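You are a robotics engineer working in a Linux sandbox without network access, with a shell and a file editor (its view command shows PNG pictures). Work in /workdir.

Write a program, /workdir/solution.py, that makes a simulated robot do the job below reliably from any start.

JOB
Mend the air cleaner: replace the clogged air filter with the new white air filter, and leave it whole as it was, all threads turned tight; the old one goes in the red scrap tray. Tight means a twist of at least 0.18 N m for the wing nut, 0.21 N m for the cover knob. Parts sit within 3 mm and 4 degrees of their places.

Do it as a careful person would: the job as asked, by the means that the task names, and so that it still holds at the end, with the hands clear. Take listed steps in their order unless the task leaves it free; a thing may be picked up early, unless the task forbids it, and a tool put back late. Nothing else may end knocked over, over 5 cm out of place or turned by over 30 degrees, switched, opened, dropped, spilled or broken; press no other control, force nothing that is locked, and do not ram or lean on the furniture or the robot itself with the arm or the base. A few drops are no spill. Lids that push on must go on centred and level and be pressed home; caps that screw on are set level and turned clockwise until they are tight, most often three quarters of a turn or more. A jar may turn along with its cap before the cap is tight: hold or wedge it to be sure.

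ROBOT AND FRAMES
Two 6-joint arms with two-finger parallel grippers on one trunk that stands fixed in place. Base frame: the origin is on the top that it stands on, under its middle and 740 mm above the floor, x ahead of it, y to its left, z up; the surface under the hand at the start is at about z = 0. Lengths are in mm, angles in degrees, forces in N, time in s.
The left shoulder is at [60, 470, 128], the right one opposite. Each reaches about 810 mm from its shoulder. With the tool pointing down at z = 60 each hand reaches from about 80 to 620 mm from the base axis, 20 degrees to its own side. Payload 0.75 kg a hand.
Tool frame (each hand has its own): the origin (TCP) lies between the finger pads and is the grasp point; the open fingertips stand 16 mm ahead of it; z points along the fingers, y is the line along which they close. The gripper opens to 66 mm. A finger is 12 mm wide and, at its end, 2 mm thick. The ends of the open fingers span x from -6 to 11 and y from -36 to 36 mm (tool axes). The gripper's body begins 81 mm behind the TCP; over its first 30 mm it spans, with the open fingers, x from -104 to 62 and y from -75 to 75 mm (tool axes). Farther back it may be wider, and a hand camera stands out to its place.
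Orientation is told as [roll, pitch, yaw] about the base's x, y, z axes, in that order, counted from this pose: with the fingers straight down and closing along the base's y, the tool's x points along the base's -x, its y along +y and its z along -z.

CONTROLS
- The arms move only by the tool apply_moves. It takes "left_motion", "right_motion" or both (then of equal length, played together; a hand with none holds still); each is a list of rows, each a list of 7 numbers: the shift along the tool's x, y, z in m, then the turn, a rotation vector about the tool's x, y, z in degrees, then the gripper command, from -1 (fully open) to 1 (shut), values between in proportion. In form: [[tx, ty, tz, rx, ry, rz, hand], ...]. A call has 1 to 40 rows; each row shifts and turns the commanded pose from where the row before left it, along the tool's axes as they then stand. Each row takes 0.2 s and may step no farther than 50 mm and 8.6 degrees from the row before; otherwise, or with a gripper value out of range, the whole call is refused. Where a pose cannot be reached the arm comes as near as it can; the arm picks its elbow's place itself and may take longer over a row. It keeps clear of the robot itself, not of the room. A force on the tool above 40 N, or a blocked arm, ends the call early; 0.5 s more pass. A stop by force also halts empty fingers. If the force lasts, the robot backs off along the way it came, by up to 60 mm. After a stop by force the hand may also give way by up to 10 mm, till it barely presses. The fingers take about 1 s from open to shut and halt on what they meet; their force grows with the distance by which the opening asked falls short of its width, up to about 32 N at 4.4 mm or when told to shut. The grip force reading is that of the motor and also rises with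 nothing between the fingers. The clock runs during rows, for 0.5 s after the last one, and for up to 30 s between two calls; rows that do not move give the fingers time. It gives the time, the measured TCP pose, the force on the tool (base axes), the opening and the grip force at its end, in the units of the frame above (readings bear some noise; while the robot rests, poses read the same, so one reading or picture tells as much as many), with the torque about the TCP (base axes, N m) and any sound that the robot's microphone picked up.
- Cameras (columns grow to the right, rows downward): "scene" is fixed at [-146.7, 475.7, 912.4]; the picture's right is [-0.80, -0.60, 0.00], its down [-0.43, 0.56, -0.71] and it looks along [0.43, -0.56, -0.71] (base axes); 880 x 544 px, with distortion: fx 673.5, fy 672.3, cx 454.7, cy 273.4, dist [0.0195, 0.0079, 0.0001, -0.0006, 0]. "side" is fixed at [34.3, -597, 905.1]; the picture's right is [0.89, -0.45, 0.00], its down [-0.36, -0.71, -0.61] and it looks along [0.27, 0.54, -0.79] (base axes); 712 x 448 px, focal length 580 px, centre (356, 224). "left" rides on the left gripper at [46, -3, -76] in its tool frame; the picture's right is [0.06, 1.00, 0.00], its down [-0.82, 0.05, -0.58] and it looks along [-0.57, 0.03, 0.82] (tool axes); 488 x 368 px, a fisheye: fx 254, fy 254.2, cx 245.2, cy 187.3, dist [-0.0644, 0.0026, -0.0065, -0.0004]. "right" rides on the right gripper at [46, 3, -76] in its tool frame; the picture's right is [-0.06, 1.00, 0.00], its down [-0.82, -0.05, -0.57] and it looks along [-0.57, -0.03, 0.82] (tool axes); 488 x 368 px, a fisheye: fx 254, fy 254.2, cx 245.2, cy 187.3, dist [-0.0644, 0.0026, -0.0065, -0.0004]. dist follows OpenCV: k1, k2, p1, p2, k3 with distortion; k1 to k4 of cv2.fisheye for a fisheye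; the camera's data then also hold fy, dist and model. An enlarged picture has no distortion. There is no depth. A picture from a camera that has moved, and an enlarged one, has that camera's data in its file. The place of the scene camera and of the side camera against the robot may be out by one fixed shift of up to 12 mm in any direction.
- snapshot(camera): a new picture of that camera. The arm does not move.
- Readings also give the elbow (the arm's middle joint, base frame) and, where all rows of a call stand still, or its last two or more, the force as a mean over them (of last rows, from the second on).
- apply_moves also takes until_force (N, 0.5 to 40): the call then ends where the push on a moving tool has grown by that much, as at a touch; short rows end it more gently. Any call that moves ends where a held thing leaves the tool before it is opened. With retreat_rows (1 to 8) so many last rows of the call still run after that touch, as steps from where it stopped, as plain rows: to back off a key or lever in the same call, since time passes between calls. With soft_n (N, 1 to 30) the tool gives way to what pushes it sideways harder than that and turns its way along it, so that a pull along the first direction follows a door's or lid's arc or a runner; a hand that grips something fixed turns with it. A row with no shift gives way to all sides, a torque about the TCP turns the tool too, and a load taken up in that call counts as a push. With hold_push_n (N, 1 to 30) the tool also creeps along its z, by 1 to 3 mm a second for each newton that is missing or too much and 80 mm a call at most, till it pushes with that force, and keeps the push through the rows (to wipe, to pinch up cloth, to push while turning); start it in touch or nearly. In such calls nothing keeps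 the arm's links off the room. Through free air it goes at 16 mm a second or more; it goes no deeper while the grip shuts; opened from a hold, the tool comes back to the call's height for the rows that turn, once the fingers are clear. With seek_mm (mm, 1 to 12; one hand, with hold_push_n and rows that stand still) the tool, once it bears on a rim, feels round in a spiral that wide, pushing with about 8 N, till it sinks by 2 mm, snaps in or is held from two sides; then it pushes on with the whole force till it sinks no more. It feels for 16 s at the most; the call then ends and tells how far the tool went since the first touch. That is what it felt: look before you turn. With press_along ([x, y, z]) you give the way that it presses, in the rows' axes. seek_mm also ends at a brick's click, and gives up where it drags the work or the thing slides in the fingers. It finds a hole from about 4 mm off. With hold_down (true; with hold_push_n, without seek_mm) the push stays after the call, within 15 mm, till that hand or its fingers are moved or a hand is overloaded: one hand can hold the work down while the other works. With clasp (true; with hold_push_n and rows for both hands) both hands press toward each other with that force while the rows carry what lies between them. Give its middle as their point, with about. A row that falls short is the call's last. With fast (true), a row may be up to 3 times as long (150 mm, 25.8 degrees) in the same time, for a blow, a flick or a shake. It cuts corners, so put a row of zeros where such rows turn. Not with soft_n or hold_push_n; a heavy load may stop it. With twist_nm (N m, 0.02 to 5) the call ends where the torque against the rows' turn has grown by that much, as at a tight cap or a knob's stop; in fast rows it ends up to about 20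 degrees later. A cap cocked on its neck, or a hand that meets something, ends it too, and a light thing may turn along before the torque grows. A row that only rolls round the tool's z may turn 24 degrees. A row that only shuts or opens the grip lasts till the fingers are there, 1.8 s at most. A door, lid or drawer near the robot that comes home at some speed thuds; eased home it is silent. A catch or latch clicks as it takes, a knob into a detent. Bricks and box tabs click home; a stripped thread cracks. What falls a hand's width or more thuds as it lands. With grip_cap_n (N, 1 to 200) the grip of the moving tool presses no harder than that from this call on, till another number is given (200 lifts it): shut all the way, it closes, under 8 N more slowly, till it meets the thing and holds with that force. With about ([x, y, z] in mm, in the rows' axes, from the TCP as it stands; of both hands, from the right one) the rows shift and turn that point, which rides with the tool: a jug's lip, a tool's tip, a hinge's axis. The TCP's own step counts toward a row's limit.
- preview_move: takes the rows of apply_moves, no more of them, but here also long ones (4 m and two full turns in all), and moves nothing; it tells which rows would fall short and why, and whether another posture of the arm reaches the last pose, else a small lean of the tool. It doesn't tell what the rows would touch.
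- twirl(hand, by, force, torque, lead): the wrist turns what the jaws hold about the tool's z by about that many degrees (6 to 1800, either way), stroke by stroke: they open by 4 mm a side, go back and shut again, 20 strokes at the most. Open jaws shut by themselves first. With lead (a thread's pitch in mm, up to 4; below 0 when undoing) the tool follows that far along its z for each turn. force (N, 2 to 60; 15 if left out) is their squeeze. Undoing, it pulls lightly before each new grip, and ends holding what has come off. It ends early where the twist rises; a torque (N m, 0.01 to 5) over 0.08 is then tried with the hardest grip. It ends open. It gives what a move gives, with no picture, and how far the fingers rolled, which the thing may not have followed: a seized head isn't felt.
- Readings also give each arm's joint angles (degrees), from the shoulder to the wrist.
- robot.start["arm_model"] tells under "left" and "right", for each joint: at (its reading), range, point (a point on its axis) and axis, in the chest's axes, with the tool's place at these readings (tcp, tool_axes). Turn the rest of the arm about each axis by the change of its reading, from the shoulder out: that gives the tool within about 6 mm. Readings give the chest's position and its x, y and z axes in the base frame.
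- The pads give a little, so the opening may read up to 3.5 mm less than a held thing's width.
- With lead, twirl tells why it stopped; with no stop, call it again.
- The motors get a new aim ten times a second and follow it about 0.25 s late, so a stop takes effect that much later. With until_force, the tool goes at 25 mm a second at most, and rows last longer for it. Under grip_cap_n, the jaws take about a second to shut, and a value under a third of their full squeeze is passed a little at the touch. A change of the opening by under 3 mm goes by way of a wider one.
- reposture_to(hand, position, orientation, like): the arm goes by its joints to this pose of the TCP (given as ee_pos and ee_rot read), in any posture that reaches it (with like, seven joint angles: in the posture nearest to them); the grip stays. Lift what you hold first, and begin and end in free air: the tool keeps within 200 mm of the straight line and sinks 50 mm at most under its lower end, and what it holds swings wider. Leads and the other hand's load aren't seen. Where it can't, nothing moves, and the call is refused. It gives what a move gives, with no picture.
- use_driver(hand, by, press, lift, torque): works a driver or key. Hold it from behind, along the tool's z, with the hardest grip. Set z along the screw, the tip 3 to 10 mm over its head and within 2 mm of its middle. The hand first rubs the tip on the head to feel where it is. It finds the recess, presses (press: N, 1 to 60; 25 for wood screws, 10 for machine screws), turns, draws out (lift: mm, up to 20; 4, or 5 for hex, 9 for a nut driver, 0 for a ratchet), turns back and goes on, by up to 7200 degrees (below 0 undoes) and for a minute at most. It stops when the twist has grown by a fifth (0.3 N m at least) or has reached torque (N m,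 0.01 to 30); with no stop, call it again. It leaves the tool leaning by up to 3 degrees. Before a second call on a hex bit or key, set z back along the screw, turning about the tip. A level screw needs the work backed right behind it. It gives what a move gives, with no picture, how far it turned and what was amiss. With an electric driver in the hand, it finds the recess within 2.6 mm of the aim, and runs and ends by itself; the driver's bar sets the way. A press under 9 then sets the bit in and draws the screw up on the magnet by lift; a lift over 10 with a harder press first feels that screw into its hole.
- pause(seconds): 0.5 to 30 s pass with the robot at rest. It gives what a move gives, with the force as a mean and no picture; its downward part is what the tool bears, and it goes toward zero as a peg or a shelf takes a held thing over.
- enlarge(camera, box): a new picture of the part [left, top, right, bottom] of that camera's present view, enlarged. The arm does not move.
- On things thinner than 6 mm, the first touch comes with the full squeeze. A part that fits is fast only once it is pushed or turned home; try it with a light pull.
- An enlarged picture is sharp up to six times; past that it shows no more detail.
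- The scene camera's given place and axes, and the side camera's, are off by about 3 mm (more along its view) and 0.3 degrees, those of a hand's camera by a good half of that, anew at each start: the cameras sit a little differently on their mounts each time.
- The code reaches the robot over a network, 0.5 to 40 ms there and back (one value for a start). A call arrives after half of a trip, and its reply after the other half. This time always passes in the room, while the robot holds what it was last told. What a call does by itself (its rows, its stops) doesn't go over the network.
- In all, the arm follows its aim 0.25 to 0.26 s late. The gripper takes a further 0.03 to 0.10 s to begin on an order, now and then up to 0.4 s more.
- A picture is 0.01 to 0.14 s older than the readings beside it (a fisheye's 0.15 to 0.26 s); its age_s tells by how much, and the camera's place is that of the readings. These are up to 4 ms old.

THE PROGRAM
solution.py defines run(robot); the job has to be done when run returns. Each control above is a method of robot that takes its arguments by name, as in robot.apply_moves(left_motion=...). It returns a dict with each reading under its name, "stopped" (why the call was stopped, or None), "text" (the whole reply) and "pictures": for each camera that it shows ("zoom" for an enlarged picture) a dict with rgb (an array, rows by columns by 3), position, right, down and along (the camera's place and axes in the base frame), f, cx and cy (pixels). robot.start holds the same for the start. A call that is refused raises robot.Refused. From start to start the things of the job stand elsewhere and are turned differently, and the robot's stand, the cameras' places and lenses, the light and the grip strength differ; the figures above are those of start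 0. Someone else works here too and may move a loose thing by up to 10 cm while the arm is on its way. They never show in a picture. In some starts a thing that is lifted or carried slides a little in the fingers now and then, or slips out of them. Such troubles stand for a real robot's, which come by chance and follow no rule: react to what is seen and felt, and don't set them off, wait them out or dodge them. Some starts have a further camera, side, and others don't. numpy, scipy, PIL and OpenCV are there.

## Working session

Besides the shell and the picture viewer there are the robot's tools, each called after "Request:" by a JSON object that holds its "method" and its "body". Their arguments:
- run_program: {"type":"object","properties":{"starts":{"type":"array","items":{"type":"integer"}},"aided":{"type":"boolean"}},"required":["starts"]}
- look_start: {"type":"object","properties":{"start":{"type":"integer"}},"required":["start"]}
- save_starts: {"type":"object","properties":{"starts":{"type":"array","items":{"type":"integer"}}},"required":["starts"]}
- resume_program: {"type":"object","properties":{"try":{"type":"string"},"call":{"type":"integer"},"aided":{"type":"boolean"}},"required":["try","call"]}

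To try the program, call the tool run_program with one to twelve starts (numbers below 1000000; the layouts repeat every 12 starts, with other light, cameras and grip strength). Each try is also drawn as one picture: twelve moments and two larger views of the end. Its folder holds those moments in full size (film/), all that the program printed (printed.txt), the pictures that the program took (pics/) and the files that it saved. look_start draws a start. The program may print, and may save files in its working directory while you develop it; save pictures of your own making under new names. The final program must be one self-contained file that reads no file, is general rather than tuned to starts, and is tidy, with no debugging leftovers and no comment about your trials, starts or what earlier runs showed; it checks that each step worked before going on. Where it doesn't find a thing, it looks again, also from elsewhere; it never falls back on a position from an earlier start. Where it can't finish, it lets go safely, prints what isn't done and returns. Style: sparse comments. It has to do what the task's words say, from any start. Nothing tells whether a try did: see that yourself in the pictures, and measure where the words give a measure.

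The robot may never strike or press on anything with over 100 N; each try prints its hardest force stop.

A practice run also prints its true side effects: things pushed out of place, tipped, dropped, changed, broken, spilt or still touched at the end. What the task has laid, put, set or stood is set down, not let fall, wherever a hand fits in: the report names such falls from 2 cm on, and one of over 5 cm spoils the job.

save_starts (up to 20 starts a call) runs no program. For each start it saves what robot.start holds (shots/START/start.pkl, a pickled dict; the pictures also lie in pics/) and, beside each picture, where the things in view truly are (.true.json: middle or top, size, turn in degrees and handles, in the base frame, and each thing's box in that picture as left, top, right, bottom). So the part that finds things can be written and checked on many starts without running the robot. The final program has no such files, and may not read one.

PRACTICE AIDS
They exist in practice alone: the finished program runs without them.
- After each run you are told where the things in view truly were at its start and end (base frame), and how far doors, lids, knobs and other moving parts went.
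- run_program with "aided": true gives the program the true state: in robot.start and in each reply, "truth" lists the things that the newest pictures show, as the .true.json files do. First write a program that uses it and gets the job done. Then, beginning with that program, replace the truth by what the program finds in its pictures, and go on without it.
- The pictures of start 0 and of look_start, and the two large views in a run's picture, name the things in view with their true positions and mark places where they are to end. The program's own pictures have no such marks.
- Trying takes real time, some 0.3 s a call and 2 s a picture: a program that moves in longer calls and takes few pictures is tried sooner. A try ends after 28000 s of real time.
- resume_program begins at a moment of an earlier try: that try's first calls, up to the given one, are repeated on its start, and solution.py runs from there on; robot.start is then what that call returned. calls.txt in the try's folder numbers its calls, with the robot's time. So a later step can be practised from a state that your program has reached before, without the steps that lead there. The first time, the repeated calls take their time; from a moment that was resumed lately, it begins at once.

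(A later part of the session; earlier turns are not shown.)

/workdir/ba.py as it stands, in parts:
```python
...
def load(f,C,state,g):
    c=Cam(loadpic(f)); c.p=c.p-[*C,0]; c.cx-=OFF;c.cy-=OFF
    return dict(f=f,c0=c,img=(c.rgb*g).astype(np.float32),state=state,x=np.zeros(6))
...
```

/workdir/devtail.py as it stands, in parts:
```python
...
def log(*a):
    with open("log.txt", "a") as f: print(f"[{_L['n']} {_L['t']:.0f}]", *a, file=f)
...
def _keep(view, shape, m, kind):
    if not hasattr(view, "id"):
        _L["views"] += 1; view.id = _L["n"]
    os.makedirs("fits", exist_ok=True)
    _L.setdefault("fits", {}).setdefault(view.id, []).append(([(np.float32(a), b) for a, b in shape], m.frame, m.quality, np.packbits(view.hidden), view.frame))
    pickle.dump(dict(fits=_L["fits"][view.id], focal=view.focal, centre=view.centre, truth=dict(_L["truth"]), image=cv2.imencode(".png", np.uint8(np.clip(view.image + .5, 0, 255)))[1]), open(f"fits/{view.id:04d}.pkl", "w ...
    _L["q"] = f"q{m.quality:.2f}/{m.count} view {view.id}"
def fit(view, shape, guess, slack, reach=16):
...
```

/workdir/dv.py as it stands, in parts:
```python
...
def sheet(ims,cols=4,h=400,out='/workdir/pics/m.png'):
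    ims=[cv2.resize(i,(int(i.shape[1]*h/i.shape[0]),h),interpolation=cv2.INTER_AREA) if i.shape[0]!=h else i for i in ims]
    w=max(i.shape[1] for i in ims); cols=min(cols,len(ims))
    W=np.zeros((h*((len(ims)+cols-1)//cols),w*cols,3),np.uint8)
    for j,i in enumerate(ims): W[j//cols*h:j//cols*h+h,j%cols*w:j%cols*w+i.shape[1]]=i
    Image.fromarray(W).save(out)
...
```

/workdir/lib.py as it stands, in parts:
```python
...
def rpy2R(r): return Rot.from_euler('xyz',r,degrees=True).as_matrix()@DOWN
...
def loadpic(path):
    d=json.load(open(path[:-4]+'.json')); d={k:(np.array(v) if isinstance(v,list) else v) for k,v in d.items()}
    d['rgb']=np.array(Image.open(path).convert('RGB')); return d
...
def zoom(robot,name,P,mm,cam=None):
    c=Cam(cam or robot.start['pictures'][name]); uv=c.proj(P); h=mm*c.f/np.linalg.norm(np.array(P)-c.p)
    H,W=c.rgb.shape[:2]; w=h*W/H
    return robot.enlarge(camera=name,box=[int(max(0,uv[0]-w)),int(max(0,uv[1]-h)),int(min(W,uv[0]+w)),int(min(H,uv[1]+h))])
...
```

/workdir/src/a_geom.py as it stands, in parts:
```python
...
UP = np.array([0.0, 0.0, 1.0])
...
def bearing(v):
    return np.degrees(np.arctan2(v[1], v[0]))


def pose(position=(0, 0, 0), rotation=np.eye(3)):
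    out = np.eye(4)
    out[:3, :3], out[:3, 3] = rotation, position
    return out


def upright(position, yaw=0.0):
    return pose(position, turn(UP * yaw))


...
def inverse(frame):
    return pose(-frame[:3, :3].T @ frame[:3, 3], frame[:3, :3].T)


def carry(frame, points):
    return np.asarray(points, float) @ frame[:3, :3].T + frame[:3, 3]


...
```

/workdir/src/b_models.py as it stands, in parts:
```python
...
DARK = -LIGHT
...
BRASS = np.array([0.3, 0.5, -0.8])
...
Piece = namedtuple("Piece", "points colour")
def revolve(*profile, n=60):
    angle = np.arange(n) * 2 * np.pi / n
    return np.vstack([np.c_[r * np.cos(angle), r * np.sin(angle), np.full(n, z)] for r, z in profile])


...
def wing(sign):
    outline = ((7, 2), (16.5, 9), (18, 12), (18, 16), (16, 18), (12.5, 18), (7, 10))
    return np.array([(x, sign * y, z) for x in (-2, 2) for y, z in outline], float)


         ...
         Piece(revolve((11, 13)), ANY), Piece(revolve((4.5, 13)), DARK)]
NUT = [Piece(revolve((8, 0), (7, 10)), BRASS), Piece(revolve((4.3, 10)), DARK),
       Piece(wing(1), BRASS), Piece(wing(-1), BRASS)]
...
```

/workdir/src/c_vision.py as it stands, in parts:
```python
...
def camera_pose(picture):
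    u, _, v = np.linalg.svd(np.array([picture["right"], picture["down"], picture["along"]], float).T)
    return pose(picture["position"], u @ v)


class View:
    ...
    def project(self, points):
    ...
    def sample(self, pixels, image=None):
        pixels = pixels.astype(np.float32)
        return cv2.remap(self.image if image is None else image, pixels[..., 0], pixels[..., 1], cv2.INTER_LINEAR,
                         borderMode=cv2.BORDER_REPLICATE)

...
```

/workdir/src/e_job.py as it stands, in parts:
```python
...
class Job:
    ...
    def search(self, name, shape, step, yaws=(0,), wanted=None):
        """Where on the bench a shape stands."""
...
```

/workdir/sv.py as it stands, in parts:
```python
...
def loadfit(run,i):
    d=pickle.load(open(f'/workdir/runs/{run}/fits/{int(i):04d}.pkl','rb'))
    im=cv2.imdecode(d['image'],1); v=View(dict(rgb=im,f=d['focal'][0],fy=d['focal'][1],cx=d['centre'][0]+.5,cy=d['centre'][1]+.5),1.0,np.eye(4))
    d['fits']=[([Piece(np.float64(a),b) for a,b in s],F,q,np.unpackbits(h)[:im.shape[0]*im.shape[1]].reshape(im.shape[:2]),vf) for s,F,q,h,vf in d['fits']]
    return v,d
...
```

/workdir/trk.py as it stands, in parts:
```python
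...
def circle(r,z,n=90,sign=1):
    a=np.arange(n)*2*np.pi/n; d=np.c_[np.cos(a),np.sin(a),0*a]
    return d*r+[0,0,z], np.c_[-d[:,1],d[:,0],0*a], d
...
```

```bash
cd /workdir; grep -v "look: $" runs/012_start0/log.txt | sed 's/  */ /g' | cut -c1-190 | head -75
```

```text
[2 0] search: air cleaner [ 263.61 -292.47 -0. ] tilt [0. 0.] yaw -0.5 q0.57/205 view 2
[2 0] > find new filter
[4 0] search: new filter [ 373.45 -189.39 0. ] tilt [0. 0.] yaw 0.2 q0.60/137 view 4
[4 0] > find scrap tray
[6 0] search: scrap tray [271.6 106.18 0. ] tilt [0. 0.] yaw 0.5 q0.73/147 view 6
[7 6] r 6 rows d[ 12.14 175.15 60.12] r-41 p[264.2, -294.0, 274.2] q6 0.2 F[0.5, 0.9, 2.6] T-0.03 w65.9 
[8 7] r 2 rows d[ 0. 0. 37.1] r0 p[265.3, -292.3, 235.1] q6 -0.1 F[2.6, 1.9, 3.1] T-0.02 w65.9 
[10 8] observe: err [ 2.96 -15.71 0.72 -0.92 -0.1 -1.65] q0.73/303 view 10 (wide)
[12 13] r 1 rows d[ -1.18 -1.07 -10.28] r0 p[265.5, -293.9, 243.0] q6 -0.1 F[-3.0, -3.4, -3.4] T0.0 w65.9 
[13 14] r 6 rows d[0. 0. 0.] r-119 p[265.2, -293.2, 243.2] q6 -118.1 F[-1.0, -1.3, -2.0] T0.01 w65.9 
[14 15] r 1 rows d[ -9.72 -13.19 -0.13] r-3 p[259.8, -280.1, 243.2] q6 -119.0 F[-3.2, -3.2, -2.8] T-0.02 w65.9 
[15 16] r 1 rows d[ 0.07 0.16 11. ] r0 p[262.2, -277.7, 236.1] q6 -119.0 F[0.9, 0.5, 2.4] T0.02 w65.9 
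[17 17] observe: err [ 7.12 -15.46 0.96 -0.86 0.24 -1.66] q0.78/327 view 17
[19 18] r 1 rows d[ 1.59 0.31 -10.77] r0 p[261.6, -279.1, 242.2] q6 -118.9 F[-2.7, -3.2, -3.9] T0.02 w65.9 
[20 20] r 11 rows d[0. 0. 0.] r241 p[261.9, -279.4, 243.0] q6 121.3 F[-1.3, -2.6, -2.7] T-0.05 w65.9 
[21 21] r 1 rows d[ 1.83 -5.34 -0.04] r-1 p[259.4, -276.7, 242.8] q6 121.6 F[4.2, 3.3, 2.5] T0.01 w65.9 
[22 22] r 1 rows d[-0.15 -0.08 11. ] r0 p[258.5, -277.2, 233.1] q6 121.6 F[3.9, 3.9, 3.7] T0.03 w65.9 
[24 23] observe: err [ 5.01 -11.81 0.54 -1.16 0.09 -1.7 ] q0.83/351 view 24
[25 23] calibrate: eye [ 48.67 3.41 -75.78] err [ 5.04 -14.34 0.74 -0.98 0.08 -1.67]
[25 23] > take_off cover knob
[26 24] r 1 rows d[ -0.71 1.63 -11.22] r0 p[257.2, -279.1, 242.0] q6 121.8 F[-2.0, -1.4, -3.5] T-0.01 w65.9 
[27 26] r 8 rows d[0. 0. 0.] r-169 p[257.5, -278.9, 243.3] q6 -46.7 F[-0.9, -0.6, -0.2] T0.0 w65.9 
[28 26] r 1 rows d[ 0.63 -0.36 0. ] r0 p[258.8, -278.4, 243.1] q6 -47.3 F[2.3, 2.2, 0.8] T0.0 w65.9 
[29 27] r 1 rows d[ 0.34 0.03 20. ] r-0 p[259.0, -277.6, 224.7] q6 -47.3 F[2.0, 3.0, 2.4] T-0.02 w65.9 
[31 28] observe: err [ 5.22 -12.98 0.14 -1.44 -0.09 -1.74] q0.86/280 view 31
[31 28] inspect: cover knob [ -0.14 1.11 159.94] tilt [ 0.21 -0.84] yaw -29.6 q0.86/84 view 31 TRUE [260.0, -280.0] foot 160.0 yaw -90.0 tilt 0
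[31 28] > undo right cover knob
[32 30] r 8 rows d[0. 0. 0.] r179 p[258.8, -278.1, 223.1] q6 131.4 F[2.2, 3.2, 0.9] T0.03 w48.0 
[33 32] r 5 rows d[-1.85 -0.21 22.4 ] r0 p[260.0, -279.4, 203.1] q6 131.5 F[1.5, 2.1, 1.8] T0.0 w48.0 
[34 34] r 5 rows d[-0.24 -1.53 0.24] r0 p[257.9, -279.5, 201.0] q6 131.5 F[4.1, 4.1, 1.9] T-0.01 w48.0 
[35 35] r 5 rows d[ 0.05 0.39 -1.79] r-0 p[257.7, -278.4, 203.6] q6 131.2 F[2.0, 3.4, 3.5] T-0.02 w48.0 
[36 36] r 5 rows d[-1.07 0.69 0.77] r0 p[258.8, -280.2, 203.5] q6 130.8 F[3.2, 3.0, 2.5] T-0.03 w48.0 
[36 36] approach: miss [-0.41 0.71 -0.7 -0.26 0.06 -0.18] lag [-0.82 -0.44 -0.01 0.38 0.08 -0.22]
[37 38] r 5 rows d[-0.82 0.03 22.69] r0 {'until_force': 8} p[258.4, -281.1, 183.8] q6 130.7 F[0.5, 0.7, 3.3] T0.03 w48.0 
[37 38] lower: False z 183.9
[38 39] r 1 rows d[0. 0. 0.] r0 p[258.5, -281.2, 182.5] q6 130.6 F[0.4, 1.0, 6.5] T0.01 w26.5 
[39 42] r 13 rows d[-0. -0. -0.8] r-289 p[256.0, -279.3, 183.1] q6 -157.0 F[-2.4, 0.5, 6.6] T0.0 w26.5 
[40 44] r 1 rows d[0. 0. 0.] r0 p[256.1, -279.3, 183.2] q6 -157.2 F[0.9, 0.8, 0.4] T0.04 w43.7 
[42 45] observe: err [ 4.78 -14.19 -0.04 -0.9 0.04 -1.58] q0.78/258 view 42
[42 45] inspect: cover knob [ -0.64 -0.06 160.93] tilt [1.82 0.14] yaw -101.1 q0.72/96 view 42 TRUE [260.0, -280.0] foot 161.0 yaw -161.0 tilt 0
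[43 48] r 14 rows d[0. 0. 0.] r301 p[258.6, -281.3, 182.5] q6 142.3 F[-0.8, 0.3, 0.0] T0.03 w43.7 
[44 50] r 5 rows d[ 2.11 -0.39 -0.25] r-0 p[258.6, -279.1, 185.0] q6 143.4 F[0.3, 0.3, 3.5] T0.0 w43.7 
[45 51] r 5 rows d[0.84 0.12 3.05] r-0 p[257.9, -278.3, 181.7] q6 143.5 F[0.2, 1.1, 2.4] T-0.02 w43.7 
[46 53] r 5 rows d[ 0.15 0.98 -0.3 ] r0 p[259.6, -278.5, 182.6] q6 142.9 F[0.2, 0.2, 2.8] T0.01 w43.7 
[46 53] approach: miss [-0.77 0.22 -0.63 -0.08 0.14 -0.17] lag [-0.42 0.63 -3.39 0.25 0.59 -0.23]
[47 54] r 1 rows d[0. 0. 0.] r0 p[258.7, -278.2, 182.0] q6 142.9 F[-2.6, -1.6, 3.4] T0.02 w26.9 
[48 57] r 14 rows d[-0. 0. -0.84] r-301 p[258.4, -278.3, 182.8] q6 -157.0 F[-4.1, -1.4, 2.5] T-0.01 w26.5 
[49 59] r 1 rows d[0. 0. 0.] r0 p[258.5, -278.3, 182.9] q6 -157.0 F[0.6, 0.8, 1.6] T-0.04 w43.7 
[51 60] observe: err [ 4.98 -14.2 0.16 -0.93 0.07 -1.55] q0.81/266 view 51
[51 60] inspect: cover knob [ -0.42 -0.2 161.59] tilt [1.27 0.76] yaw -161.7 q0.76/100 view 51 TRUE [260.0, -280.0] foot 162.0 yaw 139.0 tilt 0
[52 64] r 14 rows d[0. 0. 0.] r302 p[259.3, -279.3, 182.1] q6 144.1 F[-1.2, -0.7, 1.0] T0.03 w43.7 
[53 64] r 1 rows d[0. 0. 0.] r0 p[258.5, -278.8, 182.0] q6 144.2 F[-1.9, -0.5, 1.0] T0.0 w26.5 
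[54 68] r 14 rows d[-0. 0. -0.84] r-302 p[258.0, -278.4, 182.8] q6 -157.8 F[-2.5, 0.0, 4.8] T0.0 w26.5 
[55 69] r 1 rows d[0. 0. 0.] r0 p[258.1, -278.4, 182.8] q6 -158.0 F[1.2, 1.1, 1.0] T-0.03 w43.7 
[57 70] observe: err [ 5.04 -14.17 0.09 -0.9 0.13 -1.6 ] q0.84/281 view 57
[57 70] inspect: cover knob [ -0.23 -0.07 162.55] tilt [1.21 0.44] yaw 139.9 q0.75/100 view 57 TRUE [260.0, -280.0] foot 162.0 yaw 80.0 tilt 0
[58 74] r 14 rows d[0. 0. 0.] r301 p[259.0, -279.6, 182.5] q6 141.8 F[-0.4, -0.3, 0.0] T0.01 w43.7 
[59 75] r 1 rows d[0. 0. 0.] r0 p[258.3, -279.4, 182.3] q6 142.7 F[-1.1, -0.5, 1.9] T0.01 w26.5 
[60 78] r 14 rows d[ 0. -0. -0.84] r-301 p[257.5, -278.5, 183.3] q6 -157.7 F[-4.0, -2.2, 2.7] T-0.02 w26.5 
[61 80] r 1 rows d[0. 0. 0.] r0 p[257.5, -278.5, 183.3] q6 -157.8 F[0.6, 0.5, 0.3] T-0.04 w43.7 
[63 81] observe: err [ 4.82 -14.27 0.05 -0.98 0.07 -1.58] q0.82/276 view 63
[63 81] inspect: cover knob [ -0.38 -0.13 163.3 ] tilt [1.2 0.47] yaw 80.2 q0.76/101 view 63 TRUE [260.0, -280.0] foot 163.0 yaw 20.0 tilt 0
[64 84] r 14 rows d[0. 0. 0.] r300 p[259.2, -279.8, 183.3] q6 141.7 F[-2.2, -1.4, 0.3] T-0.02 w43.7 
[65 86] r 5 rows d[ 0.2 -0.84 0.86] r-0 p[258.7, -278.3, 184.2] q6 142.2 F[2.1, 1.8, 2.2] T-0.01 w43.7 
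[65 86] approach: miss [ 0.09 0.1 0.06 0.24 -0.25 0.15] lag [-0.33 0.73 -3.34 0.49 0.34 -0.08]
[66 87] r 1 rows d[0. 0. 0.] r0 p[258.5, -278.3, 184.1] q6 142.2 F[0.7, -0.5, 4.9] T0.0 w26.5 
[67 90] r 14 rows d[-0. 0. -0.83] r-300 p[258.2, -278.2, 184.8] q6 -157.5 F[-2.9, -0.2, -2.1] T-0.04 w26.5 
[68 91] r 1 rows d[0. 0. 0.] r0 p[258.2, -278.3, 184.8] q6 -157.8 F[-0.2, 0.4, 0.2] T0.01 w43.7 
[70 92] observe: err [ 5.01 -14.23 0.15 -0.95 0.05 -1.62] q0.86/286 view 70
[70 92] inspect: cover knob [ -0.28 -0.12 164.1 ] tilt [1.23 0.62] yaw 19.7 q0.79/104 view 70 TRUE [260.0, -280.0] foot 164.0 yaw -40.0 tilt 0
[71 96] r 14 rows d[0. 0. 0.] r300 p[258.7, -279.0, 184.5] q6 142.1 F[1.1, 0.7, 1.3] T-0.01 w43.7 
[72 97] r 1 rows d[0. 0. 0.] r0 p[258.3, -278.9, 184.4] q6 142.2 F[0.6, -0.3, 0.5] T0.01 w26.5 
[73 100] r 14 rows d[ 0. 0. -0.83] r-300 p[257.7, -278.2, 185.3] q6 -157.0 F[-0.9, 0.7, 3.3] T-0.03 w26.5 
[74 101] r 1 rows d[0. 0. 0.] r0 p[257.6, -278.6, 185.3] q6 -157.5 F[-1.3, 0.2, -0.5] T0.0 w43.7 
[76 102] observe: err [ 4.98 -14.45 0.15 -0.91 0.06 -1.54] q0.84/281 view 76
```

```bash
cd /workdir; cat > lg.sh <<'E'
#!/bin/bash
# lg.sh run from to [grep -E pattern]
awk -v a=$2 -v b=$3 '{n=substr($1,2)+0; if (n>=a && n<=b) print}' runs/$1/log.txt | grep -v "look: $" | grep -E "${4:-.}" | sed -E 's/  +/ /g; s/\[ /[/g; s/ \]/]/g; s/([0-9]\.[0-9])[0-9]+/\1/g; s/d\[-?0\. -?0\. -?0\.\] //; s/ r-?0 / /; s/ view [0-9]+//; s/stopped in row ([0-9]+) \([a-z]+ hand\): /STOP\1 /; s/; the commanded pose.*//; s/, /,/g; s/ rows//' | cut -c1-${W:-170}
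E
chmod +x lg.sh; sed -i 's/q{m.quality:.2f}/q{m.quality*100:.0f}/' devtail.py
./lg.sh 012_start6 30 75 "inspect| r-[0-9]{2}| r[0-9]{2}"; ./lg.sh 012_start6 270 300; echo; ./lg.sh 012_start3 30 400 inspect | head -14
```

```text
[30 32] l 12 r254 p[258.0,13.9,216.3] q6 -175.1 F[-0.5,3.1,-3.2] T0.0 w48.1 left hand out of reach,approached as far as the arm can: row 11 (row 11: joint 6 at its end (1
[32 36] l 8 d[-3. -1.4 -12.2] r-28 p[258.8,15.2,203.4] q6 -147.8 F[6.0,-11.2,4.1] T0.0 w48.1 
[37 42] l 1 d[0. 0. -0.0] r-11 p[255.0,13.2,180.5] q6 -137.7 F[4.0,-8.2,0.5] T-0.0 w26.7 
[40 44] inspect: cover knob [-0.1 0.0 160.0] tilt [1.2 -0.3] yaw 39.2 q0.6/87 TRUE [260.0,20.0] foot 160.0 yaw -80.0 tilt 0
[42 46] l 1 d[0. 0. -0.0] r-21 p[254.3,12.8,181.0] q6 -116.2 F[4.0,-8.6,-0.1] T-0.0 w26.7 
[45 48] inspect: cover knob [-0.3 0.0 160.1] tilt [1.7 0.2] yaw 60.2 q0.6/90 TRUE [260.0,20.0] foot 160.0 yaw -59.0 tilt 0
[47 50] l 2 d[0. 0. -0.1] r-43 p[254.4,12.0,181.3] q6 -73.4 F[5.3,-11.9,5.1] T-0.0 w26.7 
[50 52] inspect: cover knob [0.2 -0.7 160.2] tilt [1.1 1.1] yaw 103.8 q0.7/101 TRUE [260.0,20.0] foot 160.0 yaw -16.0 tilt 0
[51 54] l 3 r61 p[254.3,14.4,180.4] q6 -133.5 F[1.7,-3.2,-1.4] T0.0 w43.5 
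[56 60] l 2 d[0. 0. -0.0] r-24 p[253.3,12.5,180.7] q6 -109.8 F[3.7,-8.5,3.3] T-0.0 w26.5 
[59 62] inspect: cover knob [0.8 -1.2 160.4] tilt [2.1 0.6] yaw 127.9 q0.6/93 TRUE [260.0,20.0] foot 160.0 yaw 8.0 tilt 0
[61 64] l 3 d[0. 0. -0.1] r-49 p[253.7,11.0,181.0] q6 -61.3 F[5.0,-10.0,0.3] T-0.0 w26.7 
[64 66] inspect: cover knob [1.4 -0.5 160.6] tilt [1.2 1.3] yaw 175.8 q0.7/101 TRUE [260.0,20.0] foot 160.0 yaw 56.0 tilt 0
[65 68] l 3 r61 p[252.2,13.3,181.0] q6 -121.3 F[0.8,-0.5,-0.4] T0.0 w43.5 
[71 76] l 2 d[0. 0. -0.1] r-36 p[254.6,12.4,180.8] q6 -85.2 F[3.1,-4.5,0.2] T-0.0 w26.7 
[74 78] inspect: cover knob [1.2 -1. 160.6] tilt [1.2 1.2] yaw -147.6 q0.6/90 TRUE [260.0,20.0] foot 160.0 yaw 92.0 tilt 0
[75 79] l 3 r60 p[254.6,13.0,180.9] q6 -144.3 F[0.3,-1.4,-0.5] T0.0 w43.7 
[271 267] observe: err [10.2 11.6 -0.2 1.4 2.3 5.0] q0.8/275
[271 267] inspect: cover knob [-0.0 0.6 162.9] tilt [1.8 0.1] yaw -66.3 q0.6/93 TRUE [260.0,20.0] foot 163.0 yaw 174.0 tilt 0
[272 269] l 5 d[-0.0 1.7 -1.0] r1 p[254.2,12.5,193.5] q6 -124.2 F[3.2,-5.8,2.9] T0.0 w43.5 
[273 270] l 5 d[0.1 -0.0 9.2] p[254.4,12.7,185.4] q6 -124.1 F[2.1,-5.5,3.1] T0.0 w43.5 
[273 270] approach: miss [0.2 -0.3 -1.1 0.0 -0.0 0.0] lag [-0.6 -2.4 0.6 -1.2 0.6 27.7]
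[274 271] l 1 p[254.7,12.9,185.3] q6 -124.1 F[0.6,0.7,2.3] T-0.0 w26.7 
[275 272] l 2 d[0. 0. -0.0] r-34 p[254.7,12.7,185.4] q6 -90.4 F[1.8,-0.4,0.2] T-0.0 w26.7 
[276 273] l 1 p[254.1,12.7,184.6] q6 -89.8 F[1.2,-3.3,1.6] T0.0 w43.7 
[278 274] observe: err [10.3 12.1 -0.6 1.4 2.2 5.1] q0.9/307
[278 274] inspect: cover knob [-0.1 0.2 162.6] tilt [1.8 1.4] yaw -33.1 q0.7/94 TRUE [260.0,20.0] foot 163.0 yaw -153.0 tilt 0
[279 275] l 3 r61 p[253.7,12.3,184.3] q6 -150.2 F[0.7,-1.7,1.4] T-0.0 w43.7 
[280 276] l 1 p[254.6,13.1,184.2] q6 -150.3 F[0.5,-1.8,1.5] T0.0 w26.7 
[281 277] l 1 d[-0. 0. -0.0] r-8 p[254.5,13.0,184.2] q6 -143.1 F[3.0,-4.0,6.6] T-0.0 w26.7 
[282 278] l 1 p[254.6,12.7,183.2] q6 -142.8 F[2.2,-4.9,3.2] T-0.0 w43.7 
[284 279] observe: err [10.4 11.2 -0.8 1.7 2.2 5.1] q0.8/264
[284 279] inspect: cover knob [0.1 0.2 162.9] tilt [1.6 -0.0] yaw -26.2 q0.6/90 TRUE [260.0,20.0] foot 163.0 yaw -146.0 tilt 0
[285 280] l 1 p[254.6,13.1,183.0] q6 -142.7 F[1.2,-3.3,2.7] T-0.0 w26.7 
[286 281] l 1 d[-0. 0. -0.0] r-15 p[254.5,13.0,183.1] q6 -128.3 F[1.6,-0.2,-0.1] T-0.0 w26.7 
[287 282] l 1 p[254.4,13.0,182.1] q6 -127.8 F[1.9,-3.7,1.7] T0.0 w43.7 
[289 283] observe: err [10.3 11.6 -0.4 1.5 2.2 5.1] q0.8/271
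[289 283] inspect: cover knob [0.2 0.4 163.1] tilt [1.5 0.0] yaw -12.0 q0.6/89 TRUE [260.0,20.0] foot 163.0 yaw -132.0 tilt 0
[290 284] l 1 p[254.3,12.9,182.0] q6 -127.5 F[1.9,-3.8,2.1] T0.0 w26.7 
[291 286] l 2 d[-0. 0. -0.0] r-31 p[254.3,12.3,182.2] q6 -97.4 F[2.4,-7.3,5.7] T-0.0 w26.7 
[292 286] l 1 p[253.9,12.7,181.2] q6 -97.1 F[2.6,-6.7,1.8] T-0.0 w43.7 
[294 288] observe: err [10.3 12.1 -0.4 1.3 2.2 5.0] q0.9/302
[294 288] inspect: cover knob [0.0 0.4 162.9] tilt [1.5 0.9] yaw 18.5 q0.6/92 TRUE [260.0,20.0] foot 163.0 yaw -101.0 tilt 0
[294 288] Traceback (most recent call last):

[40 45] inspect: cover knob [0.5 -0.2 160.0] tilt [-1.7 -0.8] yaw -1.5 q0.6/88 TRUE [160.0,20.0] foot 160.0 yaw -61.0 tilt 0
[49 55] inspect: cover knob [0.1 1.8 160.1] tilt [-0.4 -0.3] yaw 55.1 q0.7/103 TRUE [160.0,20.0] foot 160.0 yaw -5.0 tilt 0
[59 67] inspect: cover knob [0.1 1.9 160.1] tilt [-1.1 -0.8] yaw 108.2 q0.7/104 TRUE [160.0,20.0] foot 160.0 yaw 48.0 tilt 0
[69 78] inspect: cover knob [-0.1 1.7 160.2] tilt [-0.6 0.0] yaw 155.2 q0.7/97 TRUE [160.0,20.0] foot 160.0 yaw 95.0 tilt 0
[79 90] inspect: cover knob [0.2 1.7 160.1] tilt [-1.5 0.3] yaw -171.3 q0.6/91 TRUE [160.0,20.0] foot 161.0 yaw 129.0 tilt 0
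[85 95] inspect: cover knob [0.7 1.4 160.7] tilt [-1.9 1.7] yaw -165.0 q0.6/94 TRUE [160.0,20.0] foot 161.0 yaw 136.0 tilt 0
[90 99] inspect: cover knob [0.7 1.5 160.7] tilt [-1.9 1.5] yaw -150.1 q0.7/95 TRUE [160.0,20.0] foot 161.0 yaw 150.0 tilt 0
[99 110] inspect: cover knob [0.4 1.6 160.3] tilt [-1.7 0.5] yaw -122.3 q0.6/91 TRUE [160.0,20.0] foot 161.0 yaw 178.0 tilt 0
[104 114] inspect: cover knob [0.0 1.6 160.4] tilt [-0.9 -0.2] yaw -65.7 q0.7/103 TRUE [160.0,20.0] foot 161.0 yaw -125.0 tilt 0
[110 122] inspect: cover knob [0.4 2.2 161.0] tilt [-0.6 0.3] yaw -13.0 q0.7/103 TRUE [160.0,20.0] foot 161.0 yaw -73.0 tilt 0
[116 131] inspect: cover knob [-0.0 1.9 160.9] tilt [-0.7 -0.] yaw 32.3 q0.7/100 TRUE [160.0,20.0] foot 161.0 yaw -28.0 tilt 0
[122 136] inspect: cover knob [0.4 1.4 160.7] tilt [-1.7 0.1] yaw 62.5 q0.7/95 TRUE [160.0,20.0] foot 161.0 yaw 2.0 tilt 0
[132 147] inspect: cover knob [0.6 1.3 161.1] tilt [-1.3 1.9] yaw 62.2 q0.6/90 TRUE [160.0,20.0] foot 161.0 yaw 3.0 tilt 0
[141 157] inspect: cover knob [0.8 1.1 161.1] tilt [-1.6 2.5] yaw 62.6 q0.7/98 TRUE [160.0,20.0] foot 161.0 yaw 3.0 tilt 0
```

```bash
cd /workdir; n=$(grep "take_off wing" runs/012_start0/log.txt | sed 's/\[//; s/ .*//'); echo $n; ./lg.sh 012_start0 $n 400 "inspect| r-[0-9]{2}" | cut -c1-135; ./lg.sh 012_start0 292 300
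```

```text
143
[145 204] r 2 r-42 p[403.6,-316.8,233.8] q6 -47.1 F[-1.2,-0.2,-3.6] T0.0 w65.9 
[146 205] r 5 d[-9.8 149.4 5.5] r-20 p[258.9,-278.7,239.0] q6 -48.1 F[4.2,3.9,3.2] T-0.0 w65.9 
[149 207] inspect: wing nut [0.1 0.5 133.7] tilt [-0.7 0.8] yaw 0.1 q0.8/43 TRUE [260.0,-280.0] foot 135.0 yaw -90.0 tilt 0
[156 218] r 9 d[0. 0. -0.6] r-200 p[258.9,-278.0,156.1] q6 -157.4 F[1.3,2.1,4.0] T-0.0 w35.1 
[159 220] inspect: wing nut [-0.0 -0.0 135.4] tilt [-0.2 0.2] yaw 18.4 q0.4/45 (wide) TRUE [260.0,-280.0] foot 136.0 yaw 108.0 tilt 0
[164 228] r 8 d[-0. 0. -0.6] r-182 p[258.3,-278.0,156.6] q6 -157.2 F[0.1,-1.6,4.6] T-0.0 w35.1 
[167 232] inspect: wing nut [-0.2 -0.0 135.8] tilt [0.1 0.1] yaw 20.0 q0.5/51 (wide) TRUE [260.0,-280.0] foot 136.0 yaw -70.0 tilt 0
[170 238] r 8 d[-0. 0. -0.6] r-180 p[258.7,-278.0,156.8] q6 -157.4 F[-1.9,0.8,6.7] T0.0 w34.7 
[173 240] inspect: wing nut [-0.1 -0.1 136.5] tilt [-0.4 0.3] yaw 20.4 q0.5/56 (wide) TRUE [260.0,-280.0] foot 137.0 yaw 110.0 tilt 0
[176 246] r 8 d[-0. -0. -0.6] r-180 p[258.7,-278.0,156.4] q6 -157.4 F[0.6,0.4,0.7] T-0.0 w34.3 
[179 248] inspect: wing nut [-0.2 -0.0 137.0] tilt [-0.0 -0.0] yaw -160.4 q0.6/60 TRUE [260.0,-280.0] foot 138.0 yaw -70.0 tilt 0
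[182 253] r 8 d[0. 0. -0.6] r-181 p[259.0,-278.0,157.0] q6 -157.4 F[0.8,0.2,-0.1] T0.0 w34.3 
[185 255] inspect: wing nut [-0.1 -0.0 137.7] tilt [0.1 -0.2] yaw 20.2 q0.6/59 TRUE [260.0,-280.0] foot 138.0 yaw 110.0 tilt 0
[188 261] r 8 d[-0. -0. -0.6] r-180 p[259.6,-277.8,157.3] q6 -157.5 F[2.6,3.6,-0.1] T0.0 w33.9 
[191 263] inspect: wing nut [-0.3 -0.0 138.2] tilt [0.2 -0.0] yaw -159.9 q0.5/57 (wide) TRUE [260.0,-280.0] foot 139.0 yaw -70.0 tilt 0
[194 269] r 8 d[0. -0. -0.6] r-180 p[259.2,-278.0,157.8] q6 -157.5 F[1.8,1.4,-0.2] T0.0 w33.9 
[197 271] inspect: wing nut [-0.3 -0.1 138.8] tilt [0.0 0.1] yaw 21.3 q0.6/60 TRUE [260.0,-280.0] foot 139.0 yaw 111.0 tilt 0
[200 276] r 8 d[0. -0. -0.6] r-179 p[259.6,-277.7,158.4] q6 -157.2 F[3.7,3.3,-0.8] T-0.0 w33.9 
[203 279] inspect: wing nut [-0.3 -0.0 139.3] tilt [0.1 -0.1] yaw 20.1 q0.6/59 (wide) TRUE [260.0,-280.0] foot 140.0 yaw -70.0 tilt 0
[206 284] r 8 d[-0. 0. -0.6] r-180 p[259.5,-277.8,159.1] q6 -157.7 F[2.3,2.9,0.1] T-0.0 w33.9 
[209 287] inspect: wing nut [-0.2 -0.1 140.1] tilt [-0.1 0.3] yaw -158.3 q0.6/61 TRUE [260.0,-280.0] foot 141.0 yaw 111.0 tilt 0
[213 294] r 8 d[-0. 0. -0.6] r-179 p[258.8,-278.1,161.1] q6 -157.9 F[-1.1,0.3,1.4] T-0.0 w34.7 
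[216 296] inspect: wing nut [-0.2 -0.0 140.8] tilt [0.0 -0.0] yaw 20.0 q0.6/59 (wide) TRUE [260.0,-280.0] foot 141.0 yaw -70.0 tilt 0
[219 302] r 8 d[0. 0. -0.6] r-180 p[259.2,-277.8,161.1] q6 -157.3 F[1.1,0.9,-1.0] T0.0 w34.3 
[222 304] inspect: wing nut [-0.2 -0.1 141.2] tilt [-0.3 0.0] yaw -158.9 q0.6/61 TRUE [260.0,-280.0] foot 142.0 yaw 111.0 tilt 0
[225 309] r 8 d[0. 0. -0.6] r-179 p[259.8,-278.0,161.7] q6 -157.7 F[2.9,3.7,-0.1] T0.0 w34.3 
[228 312] inspect: wing nut [-0.5 -0.3 141.9] tilt [0.1 -0.0] yaw 20.9 q0.5/57 (wide) TRUE [260.0,-280.0] foot 142.0 yaw -69.0 tilt 0
[231 317] r 8 d[0. -0. -0.6] r-179 p[259.1,-277.8,162.0] q6 -157.4 F[0.9,3.1,-0.2] T0.0 w34.3 
[234 319] inspect: wing nut [-0.5 -0.1 141.8] tilt [0.0 -0.1] yaw -158.5 q0.6/59 TRUE [260.0,-280.0] foot 142.0 yaw 111.0 tilt 0
[237 325] r 8 d[-0. -0. -0.6] r-179 p[258.8,-278.0,162.6] q6 -157.7 F[-0.7,0.8,0.4] T0.0 w34.3 
[240 328] inspect: wing nut [-0.4 -0.2 142.0] tilt [0.1 0.3] yaw 21.0 q0.6/57 TRUE [260.0,-280.0] foot 142.0 yaw -69.0 tilt 0
[243 333] r 8 d[0. 0. -0.6] r-179 p[259.3,-277.8,163.3] q6 -157.6 F[1.9,1.5,-0.8] T0.0 w34.7 
[246 335] inspect: wing nut [-0.3 -0.3 142.0] tilt [0.0 0.1] yaw -159.3 q0.6/59 TRUE [260.0,-280.0] foot 142.0 yaw 111.0 tilt 0
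[249 340] r 8 d[-0. 0. -0.6] r-180 p[259.0,-278.0,164.6] q6 -157.8 F[-0.1,0.4,0.8] T-0.0 w35.1 
[252 342] inspect: wing nut [-0.4 -0.3 141.8] tilt [-0.1 0.3] yaw 21.0 q0.6/57 TRUE [260.0,-280.0] foot 142.0 yaw -69.0 tilt 0
[255 348] r 8 d[0. 0. -0.6] r-179 p[258.5,-278.1,165.0] q6 -157.8 F[1.9,3.2,-1.1] T0.0 w35.1 
[258 350] inspect: wing nut [-0.4 -0.2 141.9] tilt [-0.0 0.2] yaw 20.6 q0.6/58 (wide) TRUE [260.0,-280.0] foot 142.0 yaw 111.0 tilt 0
[264 360] r 8 d[0. 0. -0.6] r-180 p[258.6,-278.5,162.6] q6 -158.0 F[2.1,2.2,2.9] T0.0 w34.7 
[267 362] inspect: wing nut [-0.1 -0.4 142.0] tilt [-0.2 0.1] yaw 20.9 q0.5/57 (wide) TRUE [260.0,-280.0] foot 142.0 yaw -69.0 tilt 0
[270 368] r 8 d[-0. 0. -0.6] r-179 p[258.9,-278.3,162.5] q6 -157.9 F[1.8,2.7,0.4] T-0.0 w34.7 
[273 370] inspect: wing nut [-0.4 -0.3 142.] tilt [0.1 -0.0] yaw -159.1 q0.6/58 TRUE [260.0,-280.0] foot 142.0 yaw 111.0 tilt 0
[276 375] r 8 d[0. 0. -0.6] r-179 p[258.8,-278.3,163.1] q6 -157.9 F[1.7,2.5,-0.5] T0.0 w34.7 
[279 377] inspect: wing nut [-0.5 -0.3 141.9] tilt [0.1 0.0] yaw 21.3 q0.6/59 TRUE [260.0,-280.0] foot 142.0 yaw -69.0 tilt 0
[284 386] r 8 d[-0. -0. -0.6] r-179 p[258.2,-278.0,162.0] q6 -157.4 F[-1.1,-1.1,3.0] T0.0 w34.3 
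[287 388] inspect: wing nut [-0.2 0.2 141.8] tilt [-0.2 -0.0] yaw -160.1 q0.6/63 TRUE [260.0,-280.0] foot 142.0 yaw 110.0 tilt 0
[290 393] r 8 d[0. -0. -0.6] r-181 p[259.1,-278.0,161.8] q6 -157.9 F[-0.2,-0.4,-0.5] T0.0 w34.3 
[297 398] inspect: wing nut [-0.2 -0.1 141.8] tilt [-0.6 0.5] yaw 22.6 q0.6/60 TRUE [260.0,-280.0] foot 142.0 yaw -68.0 tilt 0
[300 404] r 8 d[-0. -0. -0.6] r-178 p[259.9,-277.7,161.6] q6 -157.4 F[3.2,3.0,-0.3] T-0.0 w13.3 
[293 395] look: in hand [1.2 -0.8 19.5] tilt [-1.6 2.9] yaw -4.5 q0.4/45 (wide) TRUE [259.0,-281.0] foot 147.0 yaw -70.0 tilt 1
[293 395] observe: err [4.5 -14.3 0.2 -0.9 0.0 -1.5] q0.9/353 held [-1.5 -1.6 147.2] tilt [-2.2 2.3] yaw 24.9
[294 396] r 2 d[-0.0 0.3 12.] p[258.8,-278.5,163.5] q6 -158.1 F[1.3,1.9,1.9] T0.0 w34.3 
[295 397] r 1 p[258.8,-278.4,163.2] q6 -158.1 F[1.4,0.5,2.5] T-0.0 w52.3 
[297 398] observe: err [4.8 -14.2 0.5 -0.9 0.0 -1.4] q0.9/389
[297 398] inspect: wing nut [-0.2 -0.1 141.8] tilt [-0.6 0.5] yaw 22.6 q0.6/60 TRUE [260.0,-280.0] foot 142.0 yaw -68.0 tilt 0
[298 400] r 8 r178 p[259.0,-278.6,162.7] q6 19.3 F[0.9,2.0,0.8] T0.0 w52.3 
[299 401] r 1 p[258.6,-278.2,162.7] q6 19.8 F[-0.5,-0.5,1.8] T-0.0 w34.7 
[300 404] r 8 d[-0. -0. -0.6] r-178 p[259.9,-277.7,161.6] q6 -157.4 F[3.2,3.0,-0.3] T-0.0 w13.3 
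[300 404] Traceback (most recent call last):
```

```bash
cd /workdir; ./lg.sh 012_start6 7 32 " l " | cut -c1-100; ./lg.sh 012_start9 285 310 | tail -22| cut -c1-150; python3 sv.py 012_start0 z 149 167 216 293 
```

```text
[7 7] l 2 r37 p[313.8,275.5,331.6] q6 0.5 F[2.2,-2.5,4.0] T-0.0 w65.9 
[8 9] l 8 d[-158.4 -198.3 60.9] r28 p[266.2,24.4,270.5] q6 -0.1 F[-4.0,9.2,-5.8] T-0.0 w65.9 
[9 10] l 2 d[0.4 0. 36.6] p[266.9,22.0,223.1] q6 -0.2 F[6.5,-13.9,4.0] T-0.0 w65.9 
[13 15] l 1 d[-2.4 1.0 -25.5] p[267.3,21.8,259.7] q6 -0.2 F[-4.6,10.1,-4.8] T0.0 w65.9 
[14 17] l 6 r-117 p[269.2,21.3,252.7] q6 116.3 F[5.2,-10.3,4.9] T0.0 w65.9 
[15 18] l 1 d[13.9 1.7 -0.1] r2 p[258.5,9.7,249.3] q6 116.6 F[5.9,-14.1,5.9] T0.0 w65.9 
[16 18] l 1 d[-0.0 1.0 25.9] p[258.4,9.0,221.4] q6 116.5 F[5.5,-14.5,3.7] T-0.0 w65.9 
[20 22] l 18 d[-2.4 -0.4 -0.9] r-120 p[259.0,12.4,223.6] q6 173.8 F[1.1,-3.1,-0.3] T-0.1 w65.9 left 
[24 26] l 9 d[3.8 0.6 -10.6] r63 p[258.0,12.1,244.4] q6 113.2 F[-3.8,9.5,-5.5] T0.0 w65.9 
[25 27] l 3 r67 p[258.3,11.4,242.1] q6 46.4 F[-0.9,2.2,-1.3] T0.0 w65.9 
[26 28] l 1 d[1.6 3.1 -0.0] p[256.8,12.4,233.9] q6 45.9 F[5.9,-13.6,6.1] T0.0 w65.9 
[27 28] l 1 d[0.0 0.8 19.9] p[257.1,11.1,214.1] q6 45.8 F[6.2,-13.1,3.7] T0.0 w65.9 
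[30 32] l 12 r254 p[258.0,13.9,216.3] q6 -175.1 F[-0.5,3.1,-3.2] T0.0 w48.1 left hand out of reach,a
[31 34] l 5 d[-0.1 -0.1 22.9] p[258.5,11.9,191.1] q6 -175.4 F[5.6,-12.3,3.1] T-0.0 w48.1 
[32 36] l 8 d[-3. -1.4 -12.2] r-28 p[258.8,15.2,203.4] q6 -147.8 F[6.0,-11.2,4.1] T0.0 w48.1 
[292 397] r 1 p[107.7,-174.7,164.0] q6 -157.9 F[-0.4,0.7,-0.6] T0.0 w52.1 
[294 398] observe: err [4.9 -10.3 1.1 -1.3 0.6 0.3] q0.9/372
[294 398] inspect: wing nut [-0.2 -0.6 141.6] tilt [0.2 -0.0] yaw 59.2 q0.6/59 TRUE [110.0,-180.0] foot 142.0 yaw -31.0 tilt 0
[295 401] r 8 r180 p[107.2,-175.4,164.2] q6 21.7 F[-0.8,-1.9,0.4] T0.0 w52.1 
[296 402] r 1 p[107.4,-175.2,164.2] q6 22.4 F[-0.1,0.0,0.1] T0.0 w35.3 
[297 404] r 8 d[0. 0. -0.6] r-180 p[107.6,-175.2,164.4] q6 -157.5 F[0.7,2.2,0.1] T-0.0 w35.3 
[298 405] r 2 d[0.0 -0.2 -12.] p[107.3,-175.9,171.9] q6 -158.0 F[0.3,-0.5,-4.6] T-0.0 w35.3 
[300 406] look: in hand [-2.0 0.1 26.0] tilt [1.8 0.0] yaw -179.9 q0.4/43 (wide) TRUE [110.0,-181.0] foot 151.0 yaw 149.0 tilt 2
[300 406] observe: err [4.9 -10.4 1.1 -1.3 0.6 0.3] q0.9/354 held [-1. -2.6 147.3] tilt [-0.6 -0.4] yaw -120.6
[301 407] r 2 d[-0.0 0.2 12.] p[107.8,-174.5,167.0] q6 -158.1 F[0.9,3.8,2.4] T-0.0 w35.3 
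[302 408] r 1 p[107.5,-174.5,166.8] q6 -158.2 F[-0.3,2.3,2.1] T0.0 w52.1 
[304 409] observe: err [4.7 -10.1 1.1 -1.3 0.5 0.2] q0.9/368
[304 409] inspect: wing nut [-0.2 -0.4 141.3] tilt [-0.1 -0.9] yaw -119.8 q0.7/67 TRUE [110.0,-180.0] foot 142.0 yaw 150.0 tilt 0
[305 411] r 8 r179 p[107.7,-174.6,166.5] q6 20.8 F[-0.4,0.4,1.3] T0.0 w56.3 
[306 413] r 6 d[-0.1 -0.4 -13.5] p[107.6,-174.6,179.2] q6 21.2 F[-0.5,4.0,2.2] T0.0 w56.3 
[307 414] r 5 d[0.4 -0.2 -0.9] p[107.3,-174.3,179.7] q6 21.5 F[0.6,5.3,2.2] T0.0 w56.3 
[308 416] r 5 d[0.3 -0.5 -0.5] p[107.9,-175.4,180.1] q6 21.3 F[0.7,4.0,2.2] T-0.0 w56.3 
[308 416] approach: miss [-0.2 0.5 0.0 -0.1 0.0 0.1] lag [-0.0 -1.3 -3.5 0.1 1.2 0.6]
[309 417] r 4 d[0.3 -0.4 18.9] {'until_force': 8} p[108.4,-176.0,165.9] q6 21.2 F[-0.4,0.4,3.9] T0.0 w56.3 
[309 417] lower: False z 167.0
[310 419] r 4 d[-0.5 0.7 -29.9] p[108.1,-177.9,185.6] q6 21.2 F[0.3,1.5,-4.1] T-0.0 w56.3 
[310 419] Traceback (most recent call last):
```

View /workdir/pics/m.png

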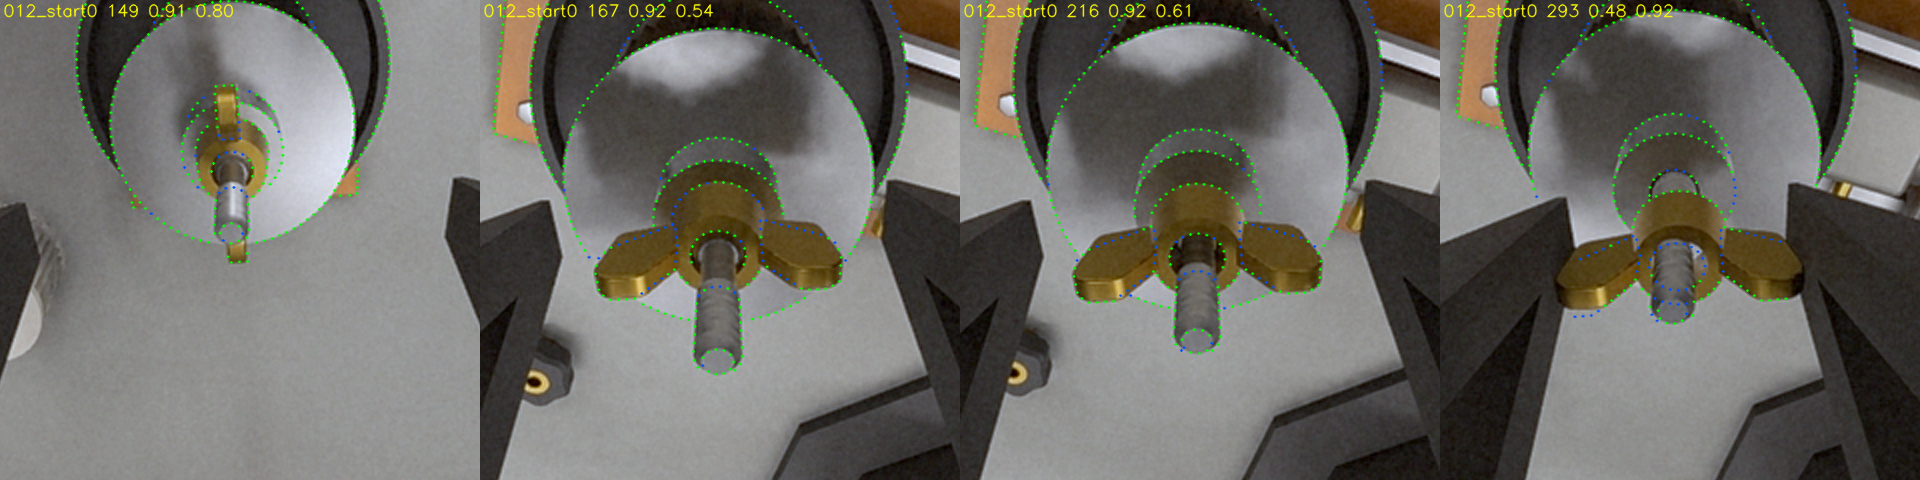

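```bash
cd /workdir; cat > t8.py <<'E'
from sv import *
ims=[]
for i,zt in ((185,135+1.25*(200-2+182+180+180+181)/360),(246,142.5)):
    v,d=loadfit('012_start0',i); cl=d['fits'][0]; nut=d['fits'][-1]; v.frame=nut[4]
    C=nut[4]@inverse(cl[4])@cl[1]
    F=upright(C[:3,3]+UP*zt,bearing(nut[1][:3,0])); s=np.sign(carry(inverse(F),v.frame[:3,3])[0]); print(zt,nut[1][2,3])
    ys=np.arange(-20,20,.05); zs=np.arange(22,-3,-.05); Y,Z=np.meshgrid(ys,zs)
    im=v.sample(v.project(carry(F,np.stack([np.full_like(Y,2*s),Y,Z],-1))))
    im=np.uint8(255*np.clip(im/150,0,1)**.8).copy()
    for y in range(-20,20,2):
        for z in range(-2,22,2): cv2.circle(im,(int((y+20)*20),int((22-z)*20)),3 if y%10==0 and z%10==0 else 1,(0,255,255),-1)
    ims.append(im)
sheet(ims,2,500)
E
python3 t8.py
```

```text
138.19791666666666 137.72344545001778
142.5 142.06544913394922
```

View /workdir/pics/m.png

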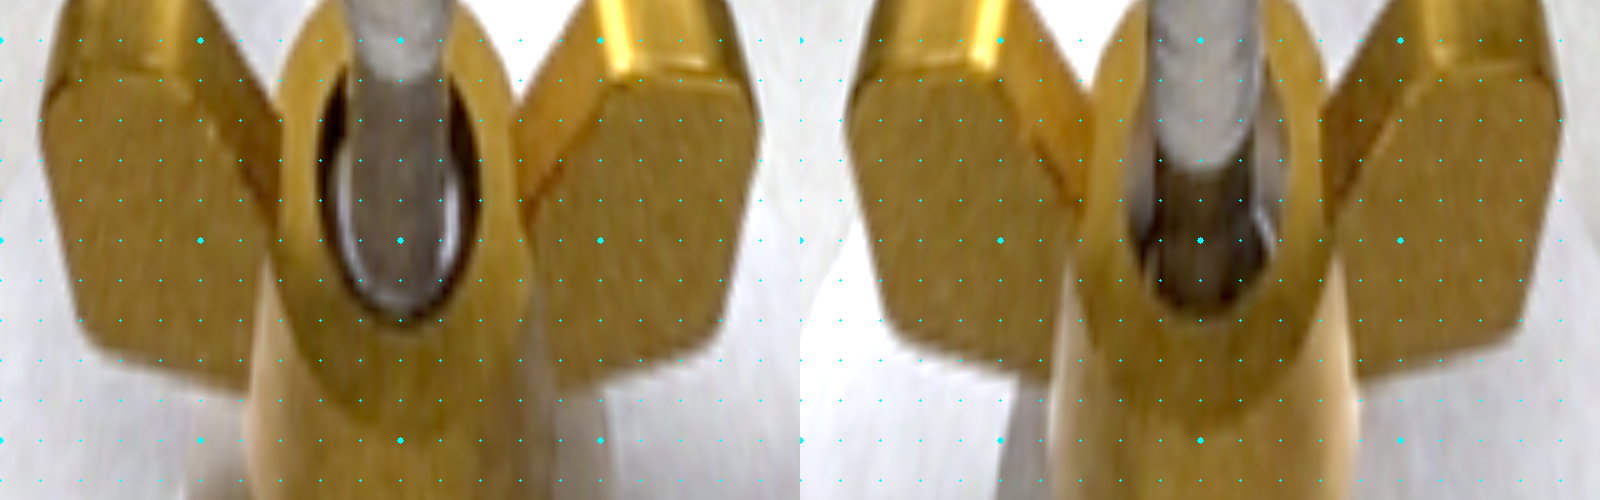

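```bash
cd /workdir; grep -h -o " w [0-9.]* " runs/00[78]_start0/printed.txt | sort | uniq -c | sort -rn | head -8 | tr '\n' ';'; python3 - <<'E'
s=open('/workdir/src/b_models.py').read()
s=s.replace("((7, 2), (16.5, 9), (18, 12), (18, 16), (16, 18), (12.5, 18), (7, 10))","((7.5, 2.4), (15.2, 4.6), (16.2, 6), (18, 15.3), (17.2, 17.4), (16, 18), (11.5, 18), (6, 10))")
s=s.replace("Piece(revolve((8, 0), (7, 10)), BRASS), Piece(revolve((4.3, 10)), DARK)","Piece(revolve((8, 0), (6, 10)), BRASS), Piece(revolve((4, 10)), DARK)")
open('/workdir/src/b_models.py','w').write(s)
E
cat > t9.py <<'E'
from sv import *
import re
# finger geometry from the calibration views: rectify the inner faces
ims=[]
for k in (0,9,3):
    run=f'012_start{k}'; L=open(f'runs/{run}/log.txt').read()
    eye_p=np.array([float(x) for x in re.search(r'calibrate: eye \[(.*?)\]',L).group(1).split()])
    side='left' if k==3 else 'right'; st=pickle.load(open(f'shots/{k}/start.pkl','rb'))
    T=pose(st[side+'_ee_pos'],rpy2R(st[side+'_ee_rot'])); pic=loadpic(sorted(glob.glob(f'runs/{run}/pics/*zoom.png'))[3])
    v,d=loadfit(run,10); vf=d['fits'][0][4]
    # view frame at the first look is the uncorrected one
    m=re.findall(r'\[8 \d+\].*',L); print(k,eye_p,inverse(T)@camera_pose(st['pictures'][side])[:,3], pic['f'],pic['cx'],pic['cy'],(camera_pose(pic)[:3,:3].T@vf[:3,:3]).round(2)[2])
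E
python3 t9.py
```

```text
      4  w 49.5 ;      3  w 27.7 ;      1  w 5.5 ;      1  w 42.1 ;      1  w 10.9 ;0 [ 48.67   3.41 -75.78] [ 46.     2.97 -75.93   1.  ] 319.2 244.3 381.5 [ 0. -0.  1.]Traceback (most recent call last):
  File "/workdir/t9.py", line 10, in <module>
    v,d=loadfit(run,10); vf=d['fits'][0][4]
        ~~~~~~~^^^^^^^^
  File "/workdir/sv.py", line 4, in loadfit
    d=pickle.load(open(f'/workdir/runs/{run}/fits/{int(i):04d}.pkl','rb'))
                  ~~~~^^^^^^^^^^^^^^^^^^^^^^^^^^^^^^^^^^^^^^^^^^^^^^^^^^^
FileNotFoundError: [Errno 2] No such file or directory: '/workdir/runs/012_start9/fits/0010.pkl'
```

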